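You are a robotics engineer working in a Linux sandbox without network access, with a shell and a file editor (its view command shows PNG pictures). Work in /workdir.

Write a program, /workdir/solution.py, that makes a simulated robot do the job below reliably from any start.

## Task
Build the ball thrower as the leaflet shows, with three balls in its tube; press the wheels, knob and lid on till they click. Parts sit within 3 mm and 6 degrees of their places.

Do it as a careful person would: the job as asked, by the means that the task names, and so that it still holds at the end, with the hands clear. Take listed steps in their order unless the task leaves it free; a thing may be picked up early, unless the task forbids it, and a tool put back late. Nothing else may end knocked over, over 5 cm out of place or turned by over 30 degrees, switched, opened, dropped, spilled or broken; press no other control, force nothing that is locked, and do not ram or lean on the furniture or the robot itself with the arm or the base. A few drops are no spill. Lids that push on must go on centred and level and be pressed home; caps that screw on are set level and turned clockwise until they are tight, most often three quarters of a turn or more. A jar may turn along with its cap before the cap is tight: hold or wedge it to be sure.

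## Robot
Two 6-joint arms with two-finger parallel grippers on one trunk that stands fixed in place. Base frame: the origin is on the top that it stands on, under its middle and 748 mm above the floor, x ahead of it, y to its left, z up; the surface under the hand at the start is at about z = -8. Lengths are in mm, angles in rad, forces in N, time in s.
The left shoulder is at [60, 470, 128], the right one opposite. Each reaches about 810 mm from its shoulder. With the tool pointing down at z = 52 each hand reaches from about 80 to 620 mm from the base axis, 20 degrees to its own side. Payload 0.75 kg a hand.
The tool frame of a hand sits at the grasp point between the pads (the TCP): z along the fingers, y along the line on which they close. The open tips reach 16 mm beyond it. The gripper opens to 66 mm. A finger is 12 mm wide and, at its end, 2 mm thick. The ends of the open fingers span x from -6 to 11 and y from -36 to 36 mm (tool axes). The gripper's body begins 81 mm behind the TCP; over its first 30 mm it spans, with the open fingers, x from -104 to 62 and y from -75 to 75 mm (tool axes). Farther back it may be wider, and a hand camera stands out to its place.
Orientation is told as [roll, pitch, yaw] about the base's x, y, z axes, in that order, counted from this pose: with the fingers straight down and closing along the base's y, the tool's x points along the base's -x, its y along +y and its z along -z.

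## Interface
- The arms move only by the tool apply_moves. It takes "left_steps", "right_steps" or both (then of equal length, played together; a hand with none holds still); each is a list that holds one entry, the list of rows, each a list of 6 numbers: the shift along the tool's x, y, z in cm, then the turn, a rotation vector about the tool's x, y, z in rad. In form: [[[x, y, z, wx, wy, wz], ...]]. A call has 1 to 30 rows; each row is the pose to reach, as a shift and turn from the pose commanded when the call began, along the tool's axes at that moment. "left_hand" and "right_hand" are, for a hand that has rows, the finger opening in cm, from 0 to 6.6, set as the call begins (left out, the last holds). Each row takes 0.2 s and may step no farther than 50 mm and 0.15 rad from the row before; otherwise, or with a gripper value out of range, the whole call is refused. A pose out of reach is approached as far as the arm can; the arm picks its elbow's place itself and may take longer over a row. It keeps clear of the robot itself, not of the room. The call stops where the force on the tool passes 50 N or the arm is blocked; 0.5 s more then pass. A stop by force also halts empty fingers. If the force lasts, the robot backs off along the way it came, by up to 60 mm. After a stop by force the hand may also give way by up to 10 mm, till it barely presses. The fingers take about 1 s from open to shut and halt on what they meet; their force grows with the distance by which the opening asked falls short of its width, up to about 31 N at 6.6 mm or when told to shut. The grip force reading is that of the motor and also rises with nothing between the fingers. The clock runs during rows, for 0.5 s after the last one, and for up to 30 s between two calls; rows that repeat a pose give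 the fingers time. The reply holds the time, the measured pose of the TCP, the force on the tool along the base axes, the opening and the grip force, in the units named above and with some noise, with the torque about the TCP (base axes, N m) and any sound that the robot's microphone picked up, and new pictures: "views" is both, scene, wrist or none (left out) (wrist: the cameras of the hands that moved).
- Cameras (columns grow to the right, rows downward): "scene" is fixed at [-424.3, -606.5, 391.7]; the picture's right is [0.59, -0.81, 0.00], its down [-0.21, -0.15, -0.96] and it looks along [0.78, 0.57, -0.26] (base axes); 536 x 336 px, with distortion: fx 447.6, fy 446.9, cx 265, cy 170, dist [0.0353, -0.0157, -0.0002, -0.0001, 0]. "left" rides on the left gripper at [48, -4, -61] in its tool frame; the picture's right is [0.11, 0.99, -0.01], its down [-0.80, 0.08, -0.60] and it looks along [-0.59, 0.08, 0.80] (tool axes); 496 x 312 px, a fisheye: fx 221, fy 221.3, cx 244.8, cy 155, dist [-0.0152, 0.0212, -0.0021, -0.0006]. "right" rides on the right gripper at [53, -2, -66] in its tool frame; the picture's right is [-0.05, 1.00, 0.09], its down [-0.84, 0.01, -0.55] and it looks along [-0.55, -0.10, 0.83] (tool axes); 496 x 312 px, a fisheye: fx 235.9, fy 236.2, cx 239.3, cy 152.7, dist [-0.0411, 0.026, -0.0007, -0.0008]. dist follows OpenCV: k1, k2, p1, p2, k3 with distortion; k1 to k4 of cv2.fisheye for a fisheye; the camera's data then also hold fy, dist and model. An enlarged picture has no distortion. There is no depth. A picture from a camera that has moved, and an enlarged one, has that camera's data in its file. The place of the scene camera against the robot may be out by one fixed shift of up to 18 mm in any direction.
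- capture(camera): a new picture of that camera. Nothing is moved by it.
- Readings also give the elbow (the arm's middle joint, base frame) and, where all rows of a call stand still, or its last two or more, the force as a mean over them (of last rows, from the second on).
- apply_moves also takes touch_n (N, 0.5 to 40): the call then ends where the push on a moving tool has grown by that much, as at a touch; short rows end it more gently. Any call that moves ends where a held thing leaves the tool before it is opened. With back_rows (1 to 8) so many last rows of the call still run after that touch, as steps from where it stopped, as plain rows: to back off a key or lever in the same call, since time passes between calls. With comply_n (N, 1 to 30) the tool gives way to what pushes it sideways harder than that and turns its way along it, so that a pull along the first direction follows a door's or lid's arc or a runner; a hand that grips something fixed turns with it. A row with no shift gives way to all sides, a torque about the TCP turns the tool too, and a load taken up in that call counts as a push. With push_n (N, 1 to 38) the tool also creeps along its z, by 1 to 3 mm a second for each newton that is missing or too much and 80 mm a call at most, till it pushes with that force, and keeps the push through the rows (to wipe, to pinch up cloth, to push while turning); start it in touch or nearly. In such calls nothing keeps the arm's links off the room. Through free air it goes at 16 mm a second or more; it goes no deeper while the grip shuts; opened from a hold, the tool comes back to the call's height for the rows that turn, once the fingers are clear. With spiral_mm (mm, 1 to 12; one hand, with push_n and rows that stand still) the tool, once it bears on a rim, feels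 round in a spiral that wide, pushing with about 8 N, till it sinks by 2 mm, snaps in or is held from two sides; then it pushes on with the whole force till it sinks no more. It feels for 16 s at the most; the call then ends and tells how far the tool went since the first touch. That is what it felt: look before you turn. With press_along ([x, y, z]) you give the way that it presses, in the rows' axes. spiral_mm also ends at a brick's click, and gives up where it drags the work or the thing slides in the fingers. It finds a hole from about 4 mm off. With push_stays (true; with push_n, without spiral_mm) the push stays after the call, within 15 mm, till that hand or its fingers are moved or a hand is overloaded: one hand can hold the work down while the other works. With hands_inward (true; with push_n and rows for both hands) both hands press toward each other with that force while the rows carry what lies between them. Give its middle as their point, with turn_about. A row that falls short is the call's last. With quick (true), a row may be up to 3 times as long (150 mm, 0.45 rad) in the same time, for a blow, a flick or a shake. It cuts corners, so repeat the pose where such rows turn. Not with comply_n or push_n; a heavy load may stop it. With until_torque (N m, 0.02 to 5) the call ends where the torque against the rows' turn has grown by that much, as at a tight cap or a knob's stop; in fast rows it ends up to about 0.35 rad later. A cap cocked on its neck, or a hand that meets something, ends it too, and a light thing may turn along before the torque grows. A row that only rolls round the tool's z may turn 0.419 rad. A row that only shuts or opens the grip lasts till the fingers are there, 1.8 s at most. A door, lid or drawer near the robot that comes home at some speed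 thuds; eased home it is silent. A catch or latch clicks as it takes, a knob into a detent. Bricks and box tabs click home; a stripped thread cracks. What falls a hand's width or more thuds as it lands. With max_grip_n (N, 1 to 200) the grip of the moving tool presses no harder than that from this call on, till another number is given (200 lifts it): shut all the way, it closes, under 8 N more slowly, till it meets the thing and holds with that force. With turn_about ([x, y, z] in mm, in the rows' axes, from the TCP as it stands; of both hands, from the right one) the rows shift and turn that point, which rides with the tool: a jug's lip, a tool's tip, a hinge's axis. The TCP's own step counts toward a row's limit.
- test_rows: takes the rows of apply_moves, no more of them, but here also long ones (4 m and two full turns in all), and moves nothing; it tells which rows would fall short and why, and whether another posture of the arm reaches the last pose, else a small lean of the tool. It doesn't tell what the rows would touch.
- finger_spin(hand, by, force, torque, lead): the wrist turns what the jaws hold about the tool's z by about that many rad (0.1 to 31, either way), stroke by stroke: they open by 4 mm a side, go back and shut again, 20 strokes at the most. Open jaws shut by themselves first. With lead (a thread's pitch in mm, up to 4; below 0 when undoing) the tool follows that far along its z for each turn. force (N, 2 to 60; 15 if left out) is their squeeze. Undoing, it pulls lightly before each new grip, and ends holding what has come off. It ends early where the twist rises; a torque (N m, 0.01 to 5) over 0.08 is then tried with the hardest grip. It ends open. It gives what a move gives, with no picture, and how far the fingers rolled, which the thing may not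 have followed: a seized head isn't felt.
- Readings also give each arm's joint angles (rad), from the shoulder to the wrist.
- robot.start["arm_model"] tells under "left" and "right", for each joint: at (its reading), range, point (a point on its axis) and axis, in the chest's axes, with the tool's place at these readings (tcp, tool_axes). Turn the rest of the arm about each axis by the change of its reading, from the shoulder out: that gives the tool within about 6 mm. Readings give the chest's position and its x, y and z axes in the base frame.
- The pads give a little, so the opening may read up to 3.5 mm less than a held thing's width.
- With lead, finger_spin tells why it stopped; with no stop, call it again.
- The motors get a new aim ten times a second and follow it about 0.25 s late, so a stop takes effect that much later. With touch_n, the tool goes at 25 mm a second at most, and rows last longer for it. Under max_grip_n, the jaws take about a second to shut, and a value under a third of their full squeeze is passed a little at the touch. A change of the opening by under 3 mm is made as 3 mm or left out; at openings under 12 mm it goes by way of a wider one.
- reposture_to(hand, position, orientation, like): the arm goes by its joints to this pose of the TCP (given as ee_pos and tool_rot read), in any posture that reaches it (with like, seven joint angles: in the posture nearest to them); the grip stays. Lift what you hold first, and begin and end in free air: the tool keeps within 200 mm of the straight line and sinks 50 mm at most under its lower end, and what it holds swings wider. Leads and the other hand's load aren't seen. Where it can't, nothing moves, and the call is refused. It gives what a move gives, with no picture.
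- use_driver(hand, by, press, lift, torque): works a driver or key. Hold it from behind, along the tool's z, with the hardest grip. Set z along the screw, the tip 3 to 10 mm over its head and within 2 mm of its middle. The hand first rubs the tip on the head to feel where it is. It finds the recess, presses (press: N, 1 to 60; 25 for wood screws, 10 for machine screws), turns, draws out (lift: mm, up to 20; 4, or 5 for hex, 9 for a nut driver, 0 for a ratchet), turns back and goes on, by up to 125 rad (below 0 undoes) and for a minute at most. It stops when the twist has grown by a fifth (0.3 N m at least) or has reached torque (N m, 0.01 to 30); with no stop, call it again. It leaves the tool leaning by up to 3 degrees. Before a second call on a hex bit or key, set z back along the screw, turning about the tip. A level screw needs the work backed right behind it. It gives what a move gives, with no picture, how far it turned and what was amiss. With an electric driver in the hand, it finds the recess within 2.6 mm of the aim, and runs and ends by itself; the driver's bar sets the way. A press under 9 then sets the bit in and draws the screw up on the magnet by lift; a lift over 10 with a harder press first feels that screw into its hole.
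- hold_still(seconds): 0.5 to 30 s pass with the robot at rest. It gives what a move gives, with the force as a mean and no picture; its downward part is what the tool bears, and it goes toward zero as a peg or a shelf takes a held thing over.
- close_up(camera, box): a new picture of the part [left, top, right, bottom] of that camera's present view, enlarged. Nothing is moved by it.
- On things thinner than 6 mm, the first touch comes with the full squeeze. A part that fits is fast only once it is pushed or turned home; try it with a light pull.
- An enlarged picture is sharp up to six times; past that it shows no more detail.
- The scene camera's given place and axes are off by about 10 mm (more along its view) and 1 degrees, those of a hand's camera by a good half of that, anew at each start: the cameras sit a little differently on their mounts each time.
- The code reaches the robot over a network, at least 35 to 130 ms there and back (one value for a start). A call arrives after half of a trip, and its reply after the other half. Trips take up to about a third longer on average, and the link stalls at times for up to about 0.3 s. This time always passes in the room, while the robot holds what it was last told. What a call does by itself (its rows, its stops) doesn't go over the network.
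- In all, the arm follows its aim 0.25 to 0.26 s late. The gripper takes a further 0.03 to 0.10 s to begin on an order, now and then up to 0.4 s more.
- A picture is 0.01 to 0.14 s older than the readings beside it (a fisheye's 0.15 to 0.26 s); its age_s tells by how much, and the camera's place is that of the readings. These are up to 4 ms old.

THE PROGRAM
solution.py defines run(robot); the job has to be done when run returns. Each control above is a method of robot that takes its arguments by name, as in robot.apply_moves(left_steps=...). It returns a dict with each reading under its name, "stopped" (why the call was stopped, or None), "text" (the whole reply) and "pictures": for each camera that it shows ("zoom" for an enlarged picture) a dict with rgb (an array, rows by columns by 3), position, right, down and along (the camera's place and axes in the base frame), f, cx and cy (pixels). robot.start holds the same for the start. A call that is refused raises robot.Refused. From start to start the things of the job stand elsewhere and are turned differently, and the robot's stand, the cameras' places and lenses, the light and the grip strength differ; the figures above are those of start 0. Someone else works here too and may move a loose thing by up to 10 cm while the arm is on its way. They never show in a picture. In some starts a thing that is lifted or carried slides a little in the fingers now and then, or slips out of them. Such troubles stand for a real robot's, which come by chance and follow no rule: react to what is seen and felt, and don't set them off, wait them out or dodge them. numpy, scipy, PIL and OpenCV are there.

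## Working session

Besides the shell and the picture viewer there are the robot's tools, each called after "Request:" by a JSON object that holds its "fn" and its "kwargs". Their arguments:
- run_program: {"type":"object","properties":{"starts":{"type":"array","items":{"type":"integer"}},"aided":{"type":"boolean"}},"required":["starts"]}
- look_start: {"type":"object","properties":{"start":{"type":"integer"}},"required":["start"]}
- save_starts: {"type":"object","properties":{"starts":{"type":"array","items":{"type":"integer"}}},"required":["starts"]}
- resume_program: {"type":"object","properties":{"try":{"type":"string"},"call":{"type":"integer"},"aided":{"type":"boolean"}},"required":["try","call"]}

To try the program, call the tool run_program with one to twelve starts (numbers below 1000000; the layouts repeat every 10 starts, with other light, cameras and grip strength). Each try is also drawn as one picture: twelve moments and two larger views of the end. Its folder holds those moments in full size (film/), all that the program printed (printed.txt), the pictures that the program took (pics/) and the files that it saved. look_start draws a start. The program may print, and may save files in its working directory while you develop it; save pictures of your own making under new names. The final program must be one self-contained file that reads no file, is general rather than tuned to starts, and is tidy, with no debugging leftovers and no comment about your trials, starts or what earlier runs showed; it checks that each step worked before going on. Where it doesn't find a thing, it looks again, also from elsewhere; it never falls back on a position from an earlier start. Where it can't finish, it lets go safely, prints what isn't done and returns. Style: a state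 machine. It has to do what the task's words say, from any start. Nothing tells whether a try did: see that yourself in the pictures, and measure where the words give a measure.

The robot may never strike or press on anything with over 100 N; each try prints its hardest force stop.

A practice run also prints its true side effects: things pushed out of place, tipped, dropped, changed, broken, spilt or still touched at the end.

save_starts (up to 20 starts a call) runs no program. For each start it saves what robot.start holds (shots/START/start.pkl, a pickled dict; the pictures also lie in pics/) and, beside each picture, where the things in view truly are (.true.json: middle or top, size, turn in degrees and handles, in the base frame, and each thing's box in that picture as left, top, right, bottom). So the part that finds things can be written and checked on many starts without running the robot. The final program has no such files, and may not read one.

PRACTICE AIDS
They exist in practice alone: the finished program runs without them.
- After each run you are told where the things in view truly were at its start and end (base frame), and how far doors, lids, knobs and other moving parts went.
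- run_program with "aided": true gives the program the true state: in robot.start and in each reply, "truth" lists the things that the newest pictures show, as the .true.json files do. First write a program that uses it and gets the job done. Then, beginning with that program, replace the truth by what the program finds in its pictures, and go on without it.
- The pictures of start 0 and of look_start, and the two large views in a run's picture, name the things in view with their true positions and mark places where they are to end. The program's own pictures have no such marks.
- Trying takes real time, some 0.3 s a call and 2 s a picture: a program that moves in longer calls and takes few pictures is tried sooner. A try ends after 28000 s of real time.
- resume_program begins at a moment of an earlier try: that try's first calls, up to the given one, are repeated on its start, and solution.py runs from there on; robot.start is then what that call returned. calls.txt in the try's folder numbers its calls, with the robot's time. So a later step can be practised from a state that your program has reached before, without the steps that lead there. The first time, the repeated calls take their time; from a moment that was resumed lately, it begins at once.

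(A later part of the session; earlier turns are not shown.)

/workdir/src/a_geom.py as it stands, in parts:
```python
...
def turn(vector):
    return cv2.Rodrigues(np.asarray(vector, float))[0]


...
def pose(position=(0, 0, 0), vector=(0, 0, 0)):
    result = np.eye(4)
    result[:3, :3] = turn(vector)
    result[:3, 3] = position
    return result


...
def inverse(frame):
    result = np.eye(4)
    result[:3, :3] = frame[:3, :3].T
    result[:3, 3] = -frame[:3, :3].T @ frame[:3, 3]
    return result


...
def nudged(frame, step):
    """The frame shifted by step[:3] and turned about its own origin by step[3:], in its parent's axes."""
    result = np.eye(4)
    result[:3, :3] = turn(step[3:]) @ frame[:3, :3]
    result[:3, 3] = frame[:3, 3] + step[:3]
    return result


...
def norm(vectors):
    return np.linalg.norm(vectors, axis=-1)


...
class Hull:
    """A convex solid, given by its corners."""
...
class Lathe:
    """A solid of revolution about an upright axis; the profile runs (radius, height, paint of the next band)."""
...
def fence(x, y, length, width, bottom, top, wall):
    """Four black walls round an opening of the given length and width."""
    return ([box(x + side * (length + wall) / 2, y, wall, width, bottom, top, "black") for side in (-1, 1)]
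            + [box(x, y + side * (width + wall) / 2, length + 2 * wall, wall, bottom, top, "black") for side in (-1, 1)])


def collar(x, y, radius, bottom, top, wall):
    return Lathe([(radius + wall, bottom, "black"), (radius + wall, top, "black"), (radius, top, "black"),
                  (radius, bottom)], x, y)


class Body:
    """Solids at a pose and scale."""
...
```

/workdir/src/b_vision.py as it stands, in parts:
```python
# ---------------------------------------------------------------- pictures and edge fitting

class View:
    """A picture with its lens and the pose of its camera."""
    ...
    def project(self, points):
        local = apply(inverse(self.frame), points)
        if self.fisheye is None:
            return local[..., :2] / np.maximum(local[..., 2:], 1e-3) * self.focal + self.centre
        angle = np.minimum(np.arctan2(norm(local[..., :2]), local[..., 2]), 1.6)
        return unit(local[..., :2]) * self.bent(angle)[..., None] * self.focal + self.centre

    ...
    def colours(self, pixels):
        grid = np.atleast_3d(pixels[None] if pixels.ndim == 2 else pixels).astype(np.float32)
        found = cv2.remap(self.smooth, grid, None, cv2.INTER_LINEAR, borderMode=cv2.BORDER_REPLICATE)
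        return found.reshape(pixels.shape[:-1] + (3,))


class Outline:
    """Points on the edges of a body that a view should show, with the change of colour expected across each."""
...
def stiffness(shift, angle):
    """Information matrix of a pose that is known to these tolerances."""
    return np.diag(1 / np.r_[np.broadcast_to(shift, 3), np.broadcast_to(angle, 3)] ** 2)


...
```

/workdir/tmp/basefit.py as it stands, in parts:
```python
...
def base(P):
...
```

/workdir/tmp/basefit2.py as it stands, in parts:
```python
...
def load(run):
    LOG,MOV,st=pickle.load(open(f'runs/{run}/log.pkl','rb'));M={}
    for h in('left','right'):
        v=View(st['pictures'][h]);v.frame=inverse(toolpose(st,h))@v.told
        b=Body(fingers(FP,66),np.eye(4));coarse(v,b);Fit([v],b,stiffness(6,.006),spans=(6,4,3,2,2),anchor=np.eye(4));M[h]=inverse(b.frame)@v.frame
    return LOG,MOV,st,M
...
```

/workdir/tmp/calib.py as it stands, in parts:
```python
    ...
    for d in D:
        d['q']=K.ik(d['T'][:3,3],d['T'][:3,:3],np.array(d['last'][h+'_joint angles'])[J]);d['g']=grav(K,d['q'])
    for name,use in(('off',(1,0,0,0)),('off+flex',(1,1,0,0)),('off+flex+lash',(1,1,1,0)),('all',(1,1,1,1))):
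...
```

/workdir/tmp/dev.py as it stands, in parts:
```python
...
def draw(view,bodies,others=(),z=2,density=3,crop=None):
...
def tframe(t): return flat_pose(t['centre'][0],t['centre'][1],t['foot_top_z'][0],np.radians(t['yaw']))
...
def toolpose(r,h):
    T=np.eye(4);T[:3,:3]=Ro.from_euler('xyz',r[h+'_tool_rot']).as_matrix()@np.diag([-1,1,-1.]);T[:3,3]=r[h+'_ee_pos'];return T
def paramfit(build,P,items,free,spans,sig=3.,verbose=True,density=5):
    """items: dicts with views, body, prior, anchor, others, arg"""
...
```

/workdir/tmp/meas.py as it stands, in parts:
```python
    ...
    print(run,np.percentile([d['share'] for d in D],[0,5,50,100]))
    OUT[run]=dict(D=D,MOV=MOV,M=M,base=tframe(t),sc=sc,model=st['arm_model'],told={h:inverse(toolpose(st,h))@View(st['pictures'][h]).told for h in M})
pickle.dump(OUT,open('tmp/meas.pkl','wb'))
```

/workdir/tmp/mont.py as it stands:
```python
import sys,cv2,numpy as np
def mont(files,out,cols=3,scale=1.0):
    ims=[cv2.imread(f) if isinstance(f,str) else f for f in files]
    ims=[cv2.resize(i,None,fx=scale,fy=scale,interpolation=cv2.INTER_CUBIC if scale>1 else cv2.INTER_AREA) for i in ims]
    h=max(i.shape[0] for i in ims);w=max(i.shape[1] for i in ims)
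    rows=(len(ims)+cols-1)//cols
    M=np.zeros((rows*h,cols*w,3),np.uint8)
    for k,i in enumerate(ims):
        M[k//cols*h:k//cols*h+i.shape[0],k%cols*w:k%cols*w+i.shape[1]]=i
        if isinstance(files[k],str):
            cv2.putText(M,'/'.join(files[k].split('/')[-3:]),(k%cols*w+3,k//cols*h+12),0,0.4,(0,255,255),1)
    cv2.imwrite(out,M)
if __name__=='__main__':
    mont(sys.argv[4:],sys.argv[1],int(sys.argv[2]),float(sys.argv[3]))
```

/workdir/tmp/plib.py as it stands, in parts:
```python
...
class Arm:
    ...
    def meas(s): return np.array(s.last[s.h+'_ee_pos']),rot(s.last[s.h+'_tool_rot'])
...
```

```bash
cd /workdir
cat > src/c_kit.py <<'E'
# ---------------------------------------------------------------- the kit, at the scale of a 40 mm ball

DECK = 30.0


def base_solids():
    signs = list(itertools.product((-1, 1), repeat=2))
    plate = Hull([(sx * (128.3 + r * np.cos(a)), sy * (93.2 + r * np.sin(a)), z) for sx, sy in signs
                  for a in (0, np.pi / 4, np.pi / 2) for z, r in ((2.4, 3), (5.5, 6.1), (26.9, 6.1), (DECK, 3))], "blue")
    outlet = Hull([(x, 20.9 * np.cos(a), 83.7 + 20.9 * np.sin(a)) for a in np.arange(20) * np.pi / 10
                   for x in (-58, -56.7)], "black")
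    solids = [plate, outlet, box(-88, 0, 62, 62, 25, 108, "blue", 3.1), collar(-88, 0, 25.6, 108, 125, 4.35),
              Lathe([(22.8, 108, "mirror"), (22.8, 108.3, "mirror"), (0, 108.3)], -88, 0),
              box(-75, 66, 60, 28, 29, 30.3, "brown"),
              Lathe([(6.8, DECK, "steel"), (6.8, 33.5, "steel"), (3, 33.5, "steel"), (3, 44.6, "steel"), (0, 44.6)], -20, -68)]
    solids += fence(10, 0, 121, 35.1, DECK, 38.1, 3.2) + fence(100.7, 0, 35.6, 41, DECK, 38.4, 3.2)
    solids += fence(-90, -70, 49, 28.9, DECK, 39.7, 3.2)
    for side in (-1, 1):
        solids += fence(40, side * 87, 31, 9, DECK, 40.4, 3.2) + [collar(40, side * 47, 17.8, DECK, 47.2, 3.65)]
    return solids


def finger_tips(opening):
    """The front part of both fingers in the tool's frame, as exactly as the camera sees it."""
    sections = ((16, (-3.2, 6.86), (0.5, 2.13)), (-30, (-18.68, 16.44), (4.47, 21.04)))
    return [Hull([(x, side * (opening / 2 + y), z) for z, xs, ys in sections for x in xs for y in ys], "finger")
            for side in (-1, 1)]


def finger_covers(opening):
    """Both fingers whole, a little too large: what they hide is never matched."""
    sections = ((17, (-5, 8), (-0.5, 3.5)), (-30, (-21, 18), (3, 22)), (-50, (-28, 24), (4, 24)), (-75, (-25, 25), (5, 23)))
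    return [Hull([(x, side * (opening / 2 + y), z) for z, xs, ys in sections for x in xs for y in ys], "finger")
            for side in (-1, 1)]


E
cat > src/d_kin.py <<'E'
# ---------------------------------------------------------------- kinematics and calibration

JOINTS = [0, 1, 3, 4, 5, 6]


def read_pose(reply, hand):
    roll, pitch, yaw = reply[hand + "_tool_rot"]
    frame = pose(reply[hand + "_ee_pos"])
    frame[:3, :3] = turn((0, 0, yaw)) @ turn((0, pitch, 0)) @ turn((roll, 0, 0)) @ np.diag([-1.0, 1.0, -1.0])
    return frame


def tool_pose(position, yaw, lean=0.0):
    """The tool pointing down, its camera behind it as seen along yaw, its tips leaning ahead."""
    return pose(position, (0, 0, yaw)) @ pose(vector=(0, np.pi - lean, 0))


class Chain:
    """One arm's geometry, with the errors of its joint readings and the true place of its camera."""

    def __init__(self, start, hand):
        model = start["arm_model"][hand]
        points = np.array(model["point"] + [model["tcp"]]) + np.round(start["chest position"])
        self.shoulder = points[1]
        self.upper, self.fore, self.wrist = norm(points[[3, 5, 7]] - points[[1, 3, 5]])
        zero = (self.angles(read_pose(start, hand)) - np.array(start[hand + "_joint angles"])[JOINTS]) * (0, 1, 1, 0, 1, 0)
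        self.low, self.high = np.array(model["range"])[JOINTS].T + zero
        self.low[2] = 0.2
        self.offsets = np.zeros(6)
        self.mount = inverse(read_pose(start, hand)) @ View(start["pictures"][hand]).told

    def frames(self, angles):
        frame, found = pose(self.shoulder), []
        for angle, axis, length in zip(angles, (2, 1, 1, 2, 1, 2), (0, self.upper, self.fore, 0, 0, self.wrist)):
            found.append((frame[:3, 3], frame[:3, axis]))
            frame = frame @ pose(vector=np.eye(3)[axis] * angle)
            frame[:3, 3] += frame[:3, 2] * length
        return frame, found

    def tool(self, angles):
        return self.frames(angles)[0]

    def jacobian(self, angles, point):
        origins, axes = (np.array(column) for column in zip(*self.frames(angles)[1]))
        return np.r_[np.cross(axes, point - origins).T, axes.T]

    def angles(self, tool):
        """Joint angles for one pose or a stack of poses; beyond reach the elbow comes out straight."""
        wrist = tool[..., :3, 3] - tool[..., :3, 2] * self.wrist - self.shoulder
        swing = np.arctan2(wrist[..., 1], wrist[..., 0])
        bend = np.arccos(np.clip((norm(wrist) ** 2 - self.upper ** 2 - self.fore ** 2) / (2 * self.upper * self.fore), -1, 1))
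        lift = (np.arctan2(norm(wrist[..., :2]), wrist[..., 2])
                - np.arctan2(self.fore * np.sin(bend), self.upper + self.fore * np.cos(bend)))
        level = np.stack([-np.sin(swing), np.cos(swing), 0 * swing], -1)
        along = np.stack([np.sin(lift + bend) * np.cos(swing), np.sin(lift + bend) * np.sin(swing), np.cos(lift + bend)], -1)
        rest = np.stack([np.cross(level, along), level, along], -2) @ tool[..., :3, :3]
        return np.stack([swing, lift, bend, np.arctan2(rest[..., 1, 2], rest[..., 0, 2]),
                         np.arccos(np.clip(rest[..., 2, 2], -1, 1)), np.arctan2(rest[..., 2, 1], -rest[..., 2, 0])], -1)

    def readings(self, tool):
        return self.angles(tool) - self.offsets

    def leeway(self, tool):
        """How far, in rad, a true pose keeps from the joints' limits and from a straight wrist."""
        angles = self.readings(tool)
        return np.minimum(np.minimum(angles - self.low, self.high - angles).min(-1), angles[..., 4] - 0.25)

    def find_camera(self, picture, opening):
        """Places the camera on the hand by where the fingers appear in its picture."""
        view = View(picture, self.mount)
        fingers = Body(finger_tips(opening), np.eye(4))
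        outline = Outline(view, fingers, density=10)
        grid = np.arange(-20, 21, 2.0)
        shifts = np.array(list(itertools.product(grid, grid[3:-3], grid)))
        pixels = view.project(outline.local + shifts[:, None])
        outward = 4 * outline.across * np.sign(outline.change[:, :1])
        contrast = np.log((view.colours(pixels + outward).max(-1) + 15) / (view.colours(pixels - outward).max(-1) + 15))
        fingers.frame = pose(shifts[contrast.clip(-0.7, 0.7).mean(1).argmax()])
        fit = Fit([view], fingers, stiffness(7, 0.006), spans=(6, 4, 3, 2, 2), anchor=np.eye(4))
        if fit.share > 0.5:
            self.mount = inverse(fingers.frame) @ self.mount
        return fit.share > 0.5


class Sighting:
    """The base's pose in one camera's frame, per unit of its scale."""

    def __init__(self, chain, angles, view, base, fit):
        self.chain, self.angles = chain, angles
        self.relative = inverse(view.frame) @ base.frame
        self.relative[:3, 3] /= base.scale
        spread = np.linalg.inv(fit.information + stiffness(100, 1)) + np.linalg.inv(stiffness(0.5, 0.003))
        self.weight = np.linalg.inv(spread)


def calibrate(chains, sightings, base):
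    """Fits joint errors, camera mounts and the base's place and scale to all sightings; gives each one's misfit."""
    tolerance = np.r_[[0.025, 0.015, 0.015, 0.05, 0.03, 0.05, 1.0, 0.7, 1.5, 0.005, 0.005, 0.005] * len(chains),
                      200, 200, 200, 1, 0.3]
    total = np.zeros(len(tolerance))
    for attempt in range(8):
        matrix, pull, misfits = np.diag(tolerance ** -2), -total / tolerance ** 2, []
        for sighting in sightings:
            chain, first = sighting.chain, 12 * chains.index(sighting.chain)
            tool = chain.tool(sighting.angles + chain.offsets)
            camera = tool @ chain.mount
            seen = camera @ sighting.relative
            lever = seen[:3, 3] - camera[:3, 3]
            seen[:3, 3] = camera[:3, 3] + lever * base.scale
            rows = np.zeros((6, len(tolerance)))
            rows[:, first:first + 6] = chain.jacobian(sighting.angles + chain.offsets, seen[:3, 3])
            rows[:3, first + 6:first + 9] = rows[3:, first + 9:first + 12] = tool[:3, :3]
            rows[:3, first + 9:first + 12] = np.cross(tool[:3, :3].T, lever * base.scale).T
            rows[[0, 1, 2, 5], [-5, -4, -3, -2]] = -1
            rows[:3, -1] = lever
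            error = gap(base.frame, seen)
            misfits.append(np.sqrt(error @ sighting.weight @ error / 6))
            weight = sighting.weight / (1 + (misfits[-1] / max(2.0, 100 / 3 ** attempt)) ** 2)
            matrix, pull = matrix + rows.T @ weight @ rows, pull + rows.T @ weight @ error
        step = np.linalg.solve(matrix, pull)
        total += step
        for chain, own in zip(chains, step[:-5].reshape(-1, 12)):
            chain.offsets, chain.mount = chain.offsets + own[:6], nudged(chain.mount, own[6:])
        base.frame, base.scale = nudged(base.frame, np.r_[step[-5:-2], 0, 0, step[-2]]), base.scale + step[-1]
    return np.array(misfits)


E
cat > tmp/cal2.py <<'E'
from dev import *
S=base_solids();OUT={}
for run in ['005_start0','006_start1','006_start4','006_start7']:
    LOG,MOV,st=pickle.load(open(f'runs/{run}/log.pkl','rb'));t=[t for t in st['truth'] if 'base' in t['name']][0]
    old={d['n']:d for d in pickle.load(open('tmp/meas.pkl','rb'))[run]['D']}
    C={h:Chain(st,h) for h in('left','right')}
    for h in C: C[h].find_camera(st['pictures'][h],66)
    m0={h:C[h].mount for h in C};SG=[]
    for n,r,last in LOG:
        if n in old and n[0]!='s' and old[n]['share']>.7:
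            h=old[n]['h'];c=C[h];T=read_pose(last,h);v=View(r['pictures'][h],T@c.mount);b=Body(S,v.frame@old[n]['Z'],t['size'][0]/270)
            f=Fit([v],b,stiffness(30,.1),[Body(finger_covers(66),T)],(3,2));SG.append(Sighting(c,c.angles(T),v,b,f))
    for sub in(4,1):
        for h in C: C[h].mount=m0[h];C[h].offsets=np.zeros(6)
        B=Body(S,tframe(t),1.);m=calibrate(list(C.values()),SG[::sub],B)
        print(run,len(m),np.percentile(m,[50,90,100]),gap(B.frame,tframe(t))*[1,1,1,57,57,57],B.scale*np.array([270,200,126]),t['size'])
        for h in C: print('   ',C[h].offsets*1e3,gap(C[h].mount,m0[h])*[1,1,1,1e3,1e3,1e3])
    OUT[int(run[-1])]=dict(off={h:C[h].offsets for h in C},mount={h:C[h].mount for h in C},frame=B.frame,scale=B.scale)
pickle.dump(OUT,open('tmp/cal.pkl','wb'))
E
time python3 tmp/cal2.py
```

```text
005_start0 18 [0.51 0.69 0.81] [-3.56 -3.25  1.4   0.    0.   -0.37] [288.08 213.39 134.44] [288.0, 214.0, 135.0]
    [ 14.03  -7.24  -0.93 -49.59  14.04  13.56] [ 0.52  0.34  0.82  1.32  3.15 -0.58]
    [ 20.92   1.06  -0.43 -72.36  21.94  23.88] [ 0.35  0.03  0.42 -1.67 -1.7   0.12]
005_start0 71 [0.55 0.9  1.09] [-2.78 -2.75  1.24  0.    0.   -0.35] [288.31 213.57 134.55] [288.0, 214.0, 135.0]
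    [ 16.24  -5.82  -1.66 -50.44  14.61  15.84] [ 0.87  0.53  0.45  0.88  2.07 -0.97]
    [ 20.13   3.36  -5.49 -72.89  23.82  22.19] [ 0.2  -0.16  0.79 -2.81 -1.6   0.6 ]
006_start1 11 [0.45 0.73 0.75] [-0.93  2.15 -0.48  0.    0.   -0.74] [283.72 210.16 132.4 ] [283.0, 210.0, 132.0]
    [-23.83   5.68  -0.44  73.51   3.06 -26.51] [ 0.78 -0.11  0.96 -0.06  0.92 -0.11]
    [-23.75   2.31  -1.05  51.86  23.64 -30.37] [ 0.16  0.34  1.02  3.84 -3.67 -1.25]
006_start1 44 [0.63 0.86 1.15] [-2.45  1.64  0.42  0.    0.   -0.78] [283.85 210.26 132.46] [283.0, 210.0, 132.0]
    [-26.91   4.44  -2.91  73.99   5.68 -28.88] [ 0.95 -0.22  1.03 -0.38  1.4   0.11]
    [-22.79   0.66  -1.82  51.79  27.05 -29.02] [ 1.24  0.63  0.88  4.41 -4.79 -1.86]
006_start4 11 [0.67 1.04 1.56] [-3.37 -2.33 -0.72  0.    0.   -1.13] [271.95 201.44 126.91] [271.0, 201.0, 127.0]
    [-21.22   7.83  -4.53  35.56  -5.95  13.92] [ 1.05 -0.54  1.67 -1.87 -1.07  1.34]
    [ -0.57   1.25  10.87 -27.84  32.12  -8.43] [ 0.23  0.43  0.02  1.88  0.24 -1.13]
006_start4 44 [0.61 1.06 2.02] [-4.54 -2.37 -0.02  0.    0.   -1.08] [271.86 201.38 126.87] [271.0, 201.0, 127.0]
    [-22.73   3.87  -1.04  35.48  -6.69  10.27] [ 1.44 -1.12  1.65 -2.33 -2.24  2.63]
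    [ -0.19   4.34   4.64 -27.52  38.59  -7.99] [ 0.86  0.81 -0.25  0.96 -2.78 -2.  ]
006_start7 11 [0.38 0.59 0.62] [ 8.26 -2.41  1.39  0.    0.   -0.98] [271.75 201.3  126.82] [272.0, 201.0, 127.0]
    [-12.86   6.81  -9.62  14.9  -42.72 -75.13] [ 0.77  0.21  1.55 -0.5  -4.65 -1.39]
    [-24.76   4.48 -12.74  32.54  16.13 -31.83] [ 0.19  0.06 -0.05  3.08 -1.11 -0.43]
006_start7 44 [0.51 0.92 1.14] [ 7.01 -2.77  1.3   0.    0.   -1.05] [271.83 201.36 126.86] [272.0, 201.0, 127.0]
    [-14.57   5.84  -8.66  15.16 -42.88 -76.62] [ 1.37 -0.13  1.82  0.04 -5.98 -0.44]
    [-23.38   1.61 -10.43  33.09  17.01 -27.62] [ 0.69  0.36  0.14  4.11 -1.07 -1.03]
real	0m9.449s
user	0m8.635s
sys	0m0.558s
```

```bash
cd /workdir; cat > tmp/partfit.py <<'E'
from dev import *
CAL=pickle.load(open('tmp/cal.pkl','rb'))
def motor(P): return [Lathe([(P['r'],P['z0'],'steel'),(P['r'],P['b0'],'black'),(P['r'],P['b1'],'steel'),(P['r'],P['h']-1.5,'steel'),(P['r']-1.5,P['h'],'steel'),(P['rb'],P['h'],'brass'),(P['rb'],P['hb'],'brass'),(P['rs'],P['hb'],'steel'),(P['rs'],P['top']-1,'steel'),(P['rs']-1,P['top'],'steel'),(0,P['top'])])]
def wheel(P): return [Lathe([(28-P['c'],0,'green'),(28,P['c'],'green'),(28,18-P['c'],'green'),(28-P['c'],18,'green'),(P['rw'],P['hw'],'white'),(P['rh'],P['hw'],'green'),(P['rk'],P['hk'],'black'),(0,P['hk'])])]
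def knob(P): return [Lathe([(P['r'],P['z0'],'white'),(P['r'],P['h']-P['c'],'white'),(P['r']-P['c2'],P['h'],'white'),(0,P['h'])])]
def lid(P): return [Lathe([(P['r'],0,'blue'),(P['r'],P['h']-P['c'],'blue'),(P['r']-P['c'],P['h'],'blue'),(0,P['h'])])]
def tube(P): return [Lathe([(P['r'],0,'glass'),(P['r'],P['a0'],'blue'),(P['r'],P['a1'],'glass'),(P['r'],P['b0'],'blue'),(P['r'],P['b1'],'glass'),(P['r'],130)])]
def pack(P): return [box(0,0,P['l'],P['w'],0,P['h'],'black',P['c']),Hull([(sx*(P['l']/2+.2-a),sy*(P['w']/2+.2-b),z) for sx in(-1,1) for sy in(-1,1) for a,b in((0,P['c']),(P['c'],0)) for z in(P['y0'],P['y1'])],'yellow')]
def ramp(P): return [Hull([(x,y*P['w']/2,z) for y in(-1,1) for x,z in((-P['l']/2,0),(P['l']/2,0),(P['l']/2,P['h']),(P['l']/2-P['f'],P['h2']),(-P['l']/2,P['h0']))],'orange')]
def guard(P): return [box(0,0,P['w'],P['l'],P['h']-P['t'],P['h'],'red',P['c'])]+[box(0,s*P['y'],P['lw'],P['lt'],0,P['h']-P['t']+1,'red',P['c']) for s in(-1,1)]
def chute(P): return [Hull([(e*P['l']/2,y,z) for e in(-1,1) for y,z in((0,0),(s*P['w']/2,0),(s*P['w']/2,P['h']+e*P['sl']),(0,P['v']+e*P['sl2']))],'white') for s in(-1,1)]
M=dict(motor=(motor,dict(r=17,z0=.5,b0=15,b1=30,h=40,rb=7.5,hb=43,rs=3.5,top=60),1),wheel=(wheel,dict(c=2,rw=17,hw=18.01,rh=5.5,rk=4.5,hk=17),0),knob=(knob,dict(r=14,z0=0.1,h=20,c=2,c2=2),1),
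 lid=(lid,dict(r=28.5,h=18.5,c=1.5),0),tube=(tube,dict(r=24.5,a0=19,a1=21,b0=109,b1=111),0),pack=(pack,dict(l=48,w=28,h=52,c=2,y0=34,y1=40),0),ramp=(ramp,dict(l=32,w=40,h=54,h2=53.9,f=5,h0=35),1),
 guard=(guard,dict(w=30,l=182,h=87,t=8,c=1,y=87,lw=30,lt=8),0),chute=(chute,dict(l=120,w=34,h=39,v=30,sl=0,sl2=0),1))
I={k:{} for k in M}
for run in['006_start1','006_start4','006_start7']:
    LOG,MOV,st=pickle.load(open(f'runs/{run}/log.pkl','rb'));cal=CAL[int(run[-1])];C={h:Chain(st,h) for h in('left','right')}
    for n,r,last in LOG:
        if n[:2]=='zp' and n[2:].split('_')[0] in M:
            k,i,_=n[2:].split('_');t=st['truth'][int(i)];v=View(r['pictures']['zoom']);h=min(C,key=lambda h:norm(v.eye-last[h+'_ee_pos']));c=C[h]
            T=c.tool(c.angles(read_pose(last,h))+cal['off'][h]);v.frame=T@cal['mount'][h]
            it=I[k].setdefault((run,i),dict(views=[],others=[],body=Body(M[k][0](M[k][1]),tframe(t),cal['scale'],M[k][2]),prior=stiffness([8,8,3],[.005,.005,.03]),anchor=tframe(t)))
            it['views'].append(v);it['others'].append([Body(finger_covers(66),T)])
ims=[];R={}
for k in M:
    items=[]
    for it in I[k].values():
        for v,o in zip(it['views'],it['others']):
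            b=Body(it['body'].solids,it['anchor'],it['body'].scale,M[k][2]);f=Fit([v],b,it['prior'],o,(40,25,15,8,5),10)
            if f.count>15: items.append(dict(views=[v],others=[o],body=b,prior=it['prior'],anchor=it['anchor']))
    print(k,len(items),end=': ');R[k]=paramfit(M[k][0],M[k][1],items,list(M[k][1]),(14,10,8,6,4,3,3,2),verbose=False,density=8)
    print('    dz',np.array([gap(it['body'].frame,it['anchor'])[2] for it in items]).round(1))
    ims+=[draw(it['views'][0],[it['body']],it['others'][0],z=1,density=9,crop=330) for it in (items[0],items[len(items)//2])]
mont(ims,'tmp/m.png',6)
E
time python3 tmp/partfit.py
```

```text
Traceback (most recent call last):
  File "/workdir/tmp/partfit.py", line 29, in <module>
    b=Body(it['body'].solids,it['anchor'],it['body'].scale,M[k][2]);f=Fit([v],b,it['prior'],o,(40,25,15,8,5),10)
                                                                      ~~~^^^^^^^^^^^^^^^^^^^^^^^^^^^^^^^^^^^^^^^
  File "/workdir/src/b_vision.py", line 118, in __init__
    outlines = [Outline(view, body, others, density) for view in views]
                ~~~~~~~^^^^^^^^^^^^^^^^^^^^^^^^^^^^^
  File "/workdir/src/b_vision.py", line 79, in __init__
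    seen &= ~faint | (crease & body.creases)
numpy._core._exceptions._UFuncOutputCastingError: Cannot cast ufunc 'bitwise_and' output from dtype('int64') to dtype('bool') with casting rule 'same_kind'

real	0m1.166s
user	0m0.803s
sys	0m0.335s
```

View /workdir/tmp/m.png

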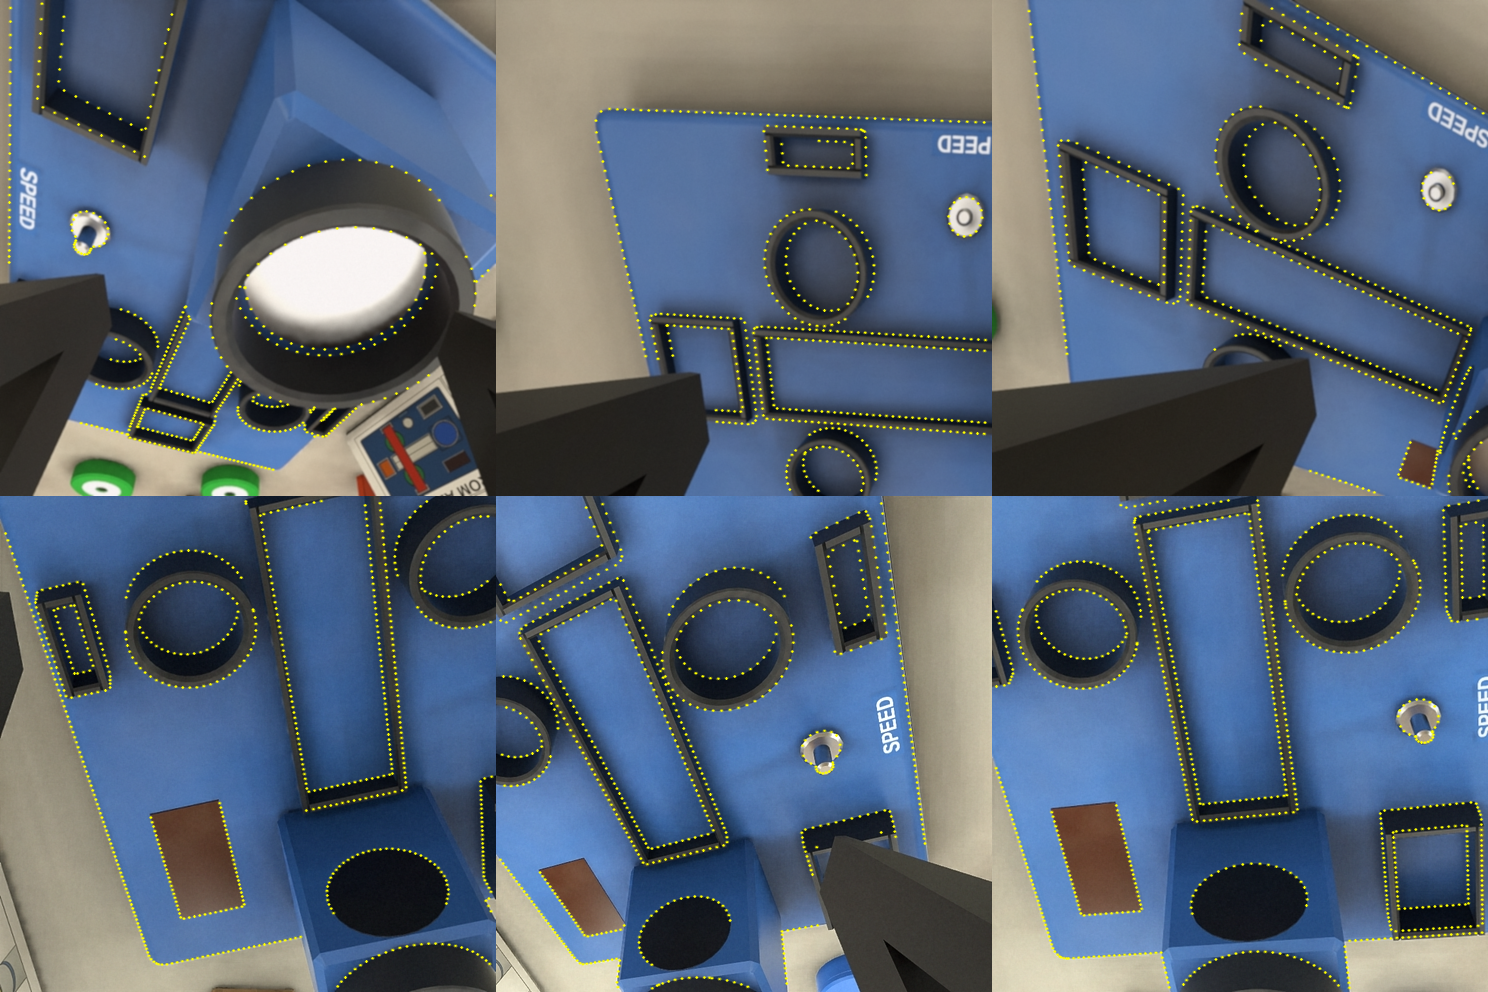

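```bash
cd /workdir && ls && wc -l src/*.py tmp/*.py && cat src/a_geom.py
```

```text
pics
runs
shots
solution.py
src
start0
tmp
  267 src/a_geom.py
  150 src/b_vision.py
   36 src/c_kit.py
  127 src/d_kin.py
   35 tmp/basefit.py
   23 tmp/basefit2.py
   27 tmp/basefit3.py
   19 tmp/cal2.py
   30 tmp/calib.py
   62 tmp/dev.py
   24 tmp/fingerfit.py
   23 tmp/fingerfit2.py
   23 tmp/kin.py
   14 tmp/meas.py
   14 tmp/mont.py
   34 tmp/partfit.py
   53 tmp/plib.py
   11 tmp/steps.py
  972 total
"""Builds the ball thrower of the leaflet with two arms, guided by the hand cameras."""
import itertools

import cv2
import numpy as np
from scipy.optimize import least_squares
from scipy.spatial import ConvexHull

# ---------------------------------------------------------------- poses (4 x 4, mm and rad)

UP = np.array([0.0, 0.0, 1.0])


def turn(vector):
    return cv2.Rodrigues(np.asarray(vector, float))[0]


def turn_vector(rotation):
    axis = 0.5 * (rotation - rotation.T)[[2, 0, 1], [1, 2, 0]]
    if np.trace(rotation) > 2.9999:
        return axis
    return cv2.Rodrigues(np.ascontiguousarray(rotation))[0].ravel()


def pose(position=(0, 0, 0), vector=(0, 0, 0)):
    result = np.eye(4)
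    result[:3, :3] = turn(vector)
    result[:3, 3] = position
    return result


def flat_pose(x, y, z, yaw=0.0):
    return pose((x, y, z), (0, 0, yaw))


def inverse(frame):
    result = np.eye(4)
    result[:3, :3] = frame[:3, :3].T
    result[:3, 3] = -frame[:3, :3].T @ frame[:3, 3]
    return result


def apply(frame, points):
    return np.asarray(points, float) @ frame[:3, :3].T + frame[:3, 3]


def nudged(frame, step):
    """The frame shifted by step[:3] and turned about its own origin by step[3:], in its parent's axes."""
    result = np.eye(4)
    result[:3, :3] = turn(step[3:]) @ frame[:3, :3]
    result[:3, 3] = frame[:3, 3] + step[:3]
    return result


def gap(goal, frame):
    """The step that nudges the frame onto the goal."""
    return np.r_[goal[:3, 3] - frame[:3, 3], turn_vector(goal[:3, :3] @ frame[:3, :3].T)]


def shifted(frame, shift):
    return nudged(frame, np.r_[shift, 0, 0, 0])


def raised(frame, height):
    return shifted(frame, UP * height)


def yaw_of(frame):
    return np.arctan2(frame[1, 0] - frame[0, 1], frame[0, 0] + frame[1, 1])


def tilt_of(frame):
    return np.arccos(np.clip(frame[2, 2], -1, 1))


def wrap(angle, period=2 * np.pi):
    return (angle + period / 2) % period - period / 2


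def norm(vectors):
    return np.linalg.norm(vectors, axis=-1)


def unit(vectors):
    return vectors / np.maximum(norm(vectors)[..., None], 1e-9)


# ---------------------------------------------------------------- solids

COLOURS = {
    "table": (150, 146, 135), "blue": (55, 100, 165), "black": (38, 38, 40), "white": (215, 212, 205),
    "green": (35, 135, 50), "red": (205, 55, 35), "orange": (225, 95, 35), "yellow": (235, 195, 30),
    "brown": (95, 58, 45), "steel": (140, 138, 135), "brass": (150, 120, 45), "finger": (30, 30, 28),
    "glass": (135, 135, 128), "wood": (185, 140, 90), "paper": (185, 180, 168), "mirror": (150, 135, 120),
}
PAINT = {name: index for index, name in enumerate(COLOURS)}
PALETTE = np.array(list(COLOURS.values()), float)
FAR = 1e5


class Hull:
    """A convex solid, given by its corners."""

    def __init__(self, corners, paint):
        self.corners = np.array(corners, float)
        self.paint = PAINT[paint]
        facets = ConvexHull(self.corners).equations
        same = np.abs(facets[:, None] - facets[None]).max(2) < 1e-5
        self.planes = facets[np.unique(same.argmax(1))]
        on = np.abs(self.corners @ self.planes[:, :3].T + self.planes[:, 3]) < 1e-4
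        self.lines = np.argwhere(np.triu(on.astype(int) @ on.T, 1) >= 2)

    def cast(self, eye, rays):
        slope = self.planes[:, :3] @ rays.T
        slope[slope == 0] = 1e-12
        reach = -(self.planes[:, :3] @ eye + self.planes[:, 3])[:, None] / slope
        enter = np.where(slope < 0, reach, -FAR)
        face, depth = enter.argmax(0), enter.max(0)
        hit = (depth < np.where(slope > 0, reach, FAR).min(0)) & (depth > 0)
        return np.where(hit, depth, FAR), np.full(len(rays), self.paint), self.planes[face, :3]

    def edges(self, eye, spacing):
        start, end = self.corners[self.lines[:, 0]], self.corners[self.lines[:, 1]]
        counts = np.floor(norm(end - start) / spacing + 0.3).astype(int)
        line = np.repeat(np.arange(len(counts)), counts)
        share = (np.arange(len(line)) - (np.cumsum(counts) - counts)[line] + 0.5) / counts[line]
        return start[line] + (end - start)[line] * share[:, None], unit(end - start)[line]

    def distance(self, points):
        return (points @ self.planes[:, :3].T + self.planes[:, 3]).max(-1)


class Lathe:
    """A solid of revolution about an upright axis; the profile runs (radius, height, paint of the next band)."""

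    def __init__(self, profile, x=0.0, y=0.0):
        self.origin = np.array([x, y, 0.0])
        self.rings = np.array([point[:2] for point in profile], float)
        self.paints = [PAINT[point[2]] for point in profile[:-1]]

    def cast(self, eye, rays):
        eye = eye - self.origin
        depth, paint = np.full(len(rays), FAR), np.zeros(len(rays), int)
        lean = np.zeros((len(rays), 2))
        down = np.where(rays[:, 2] == 0, 1e-12, rays[:, 2])
        flat, mixed, off = (rays[:, :2] ** 2).sum(1), rays[:, :2] @ eye[:2], eye[:2] @ eye[:2]
        for (r0, z0), (r1, z1), band in zip(self.rings, self.rings[1:], self.paints):
            if band == PAINT["glass"]:
                continue
            if z0 == z1:
                reach = (z0 - eye[2]) / down
                square = off + reach * (2 * mixed + reach * flat)
                found = [(reach, (square - r0 ** 2) * (square - r1 ** 2) <= 0)]
            else:
                flare = (r1 - r0) / (z1 - z0)
                radius = r0 + flare * (eye[2] - z0)
                a, b = flat - (flare * down) ** 2 + 1e-12, mixed - radius * flare * down
                square = b * b - a * (off - radius ** 2)
                found = []
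                for sign in (-1, 1):
                    reach = (-b + sign * np.sqrt(np.abs(square))) / a
                    height = eye[2] + reach * down
                    found.append((reach, (square > 0) & ((height - z0) * (height - z1) <= 0)))
            for reach, valid in found:
                nearer = valid & (reach > 0) & (reach < depth)
                depth[nearer], paint[nearer], lean[nearer] = reach[nearer], band, (z1 - z0, r0 - r1)
        outward = unit(eye[:2] + rays[:, :2] * depth[:, None])
        return depth, paint, unit(np.c_[outward * lean[:, :1], lean[:, 1]])

    def edges(self, eye, spacing):
        eye = eye - self.origin
        points, ways = [], []
        for radius, height in self.rings[self.rings[:, 0] > 0]:
            count = max(16, int(2 * np.pi * radius / spacing))
            angle = np.arange(count) * 2 * np.pi / count
            points.append(np.c_[radius * np.cos(angle), radius * np.sin(angle), np.full(count, height)])
            ways.append(np.c_[-np.sin(angle), np.cos(angle), np.zeros(count)])
        for (r0, z0), (r1, z1) in zip(self.rings, self.rings[1:]):
            count = int((z1 - z0) / spacing + 0.3)
            if r0 == r1 and count > 0 and norm(eye[:2]) > r0:
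                for sign in (-1, 1):
                    angle = np.arctan2(eye[1], eye[0]) + sign * np.arccos(r0 / norm(eye[:2]))
                    heights = z0 + (z1 - z0) * (np.arange(count) + 0.5) / count
                    points.append(np.outer(heights, UP) + (r0 * np.cos(angle), r0 * np.sin(angle), 0))
                    ways.append(np.tile(UP, (count, 1)))
        return np.vstack(points) + self.origin, np.vstack(ways)

    def distance(self, points):
        local = points - self.origin
        radius, height = norm(local[..., :2]), local[..., 2]
        return np.min([np.maximum(radius - max(r0, r1), np.maximum(z0 - height, height - z1))
                       for (r0, z0), (r1, z1) in zip(self.rings, self.rings[1:]) if z1 > z0], axis=0)


class Sphere:
    """A ball that rests on the origin."""

    def __init__(self, radius, paint):
        self.radius, self.middle, self.paint = radius, UP * radius, PAINT[paint]

    def cast(self, eye, rays):
        along = rays @ (self.middle - eye)
        square = along ** 2 - norm(self.middle - eye) ** 2 + self.radius ** 2
        depth = np.where((square > 0) & (along > 0), along - np.sqrt(np.abs(square)), FAR)
        return depth, np.full(len(rays), self.paint), unit(eye + rays * depth[:, None] - self.middle)

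    def edges(self, eye, spacing):
        axis, share = unit(eye - self.middle), min(self.radius / norm(eye - self.middle), 0.99)
        first = unit(np.cross(axis, (0.6, 0.8, 0.01)))
        angle = np.arange(0, 2 * np.pi, spacing / self.radius)[:, None]
        outward = first * np.cos(angle) + np.cross(axis, first) * np.sin(angle)
        rim = self.middle + self.radius * (axis * share + outward * np.sqrt(1 - share ** 2))
        return rim, np.cross(axis, outward)

    def distance(self, points):
        return norm(points - self.middle) - self.radius


def box(x, y, length, width, bottom, top, paint, bevel=0.0):
    half = np.array([length, width, top - bottom]) / 2
    insets = half - bevel * (1 - np.eye(3)) if bevel else [half]
    signs = itertools.product((-1, 1), repeat=3)
    return Hull([np.multiply(sign, inset) + (x, y, (top + bottom) / 2) for sign in signs for inset in insets], paint)


def fence(x, y, length, width, bottom, top, wall):
    """Four black walls round an opening of the given length and width."""
    return ([box(x + side * (length + wall) / 2, y, wall, width, bottom, top, "black") for side in (-1, 1)]
            + [box(x, y + side * (width + wall) / 2, length + 2 * wall, wall, bottom, top, "black") for side in (-1, 1)])


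def collar(x, y, radius, bottom, top, wall):
    return Lathe([(radius + wall, bottom, "black"), (radius + wall, top, "black"), (radius, top, "black"),
                  (radius, bottom)], x, y)


class Body:
    """Solids at a pose and scale."""

    def __init__(self, solids, frame=None, scale=1.0, creases=False):
        self.solids, self.frame, self.scale, self.creases = solids, frame, scale, creases

    def local(self, points):
        return apply(inverse(self.frame), points) / self.scale

    def world(self, points):
        return apply(self.frame, np.asarray(points, float) * self.scale)

    def distance(self, points):
        local = self.local(points)
        return np.min([solid.distance(local) for solid in self.solids], axis=0) * self.scale


def cast(bodies, eye, rays):
    """Depth, paint, surface normal and body number of what each unit ray meets first."""
    depth, paint = np.full(len(rays), FAR / 2), np.zeros(len(rays), int)
    normal, owner = np.tile(UP, (len(rays), 1)), np.full(len(rays), -1)
    for number, body in enumerate(bodies):
        local_eye, local_rays = body.local(eye), rays @ body.frame[:3, :3]
        for solid in body.solids:
            reach, paints, normals = solid.cast(local_eye, local_rays)
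            nearer = reach * body.scale < depth
            depth[nearer], paint[nearer], owner[nearer] = reach[nearer] * body.scale, paints[nearer], number
            normal[nearer] = normals[nearer] @ body.frame[:3, :3].T
    return depth, paint, normal, owner
```

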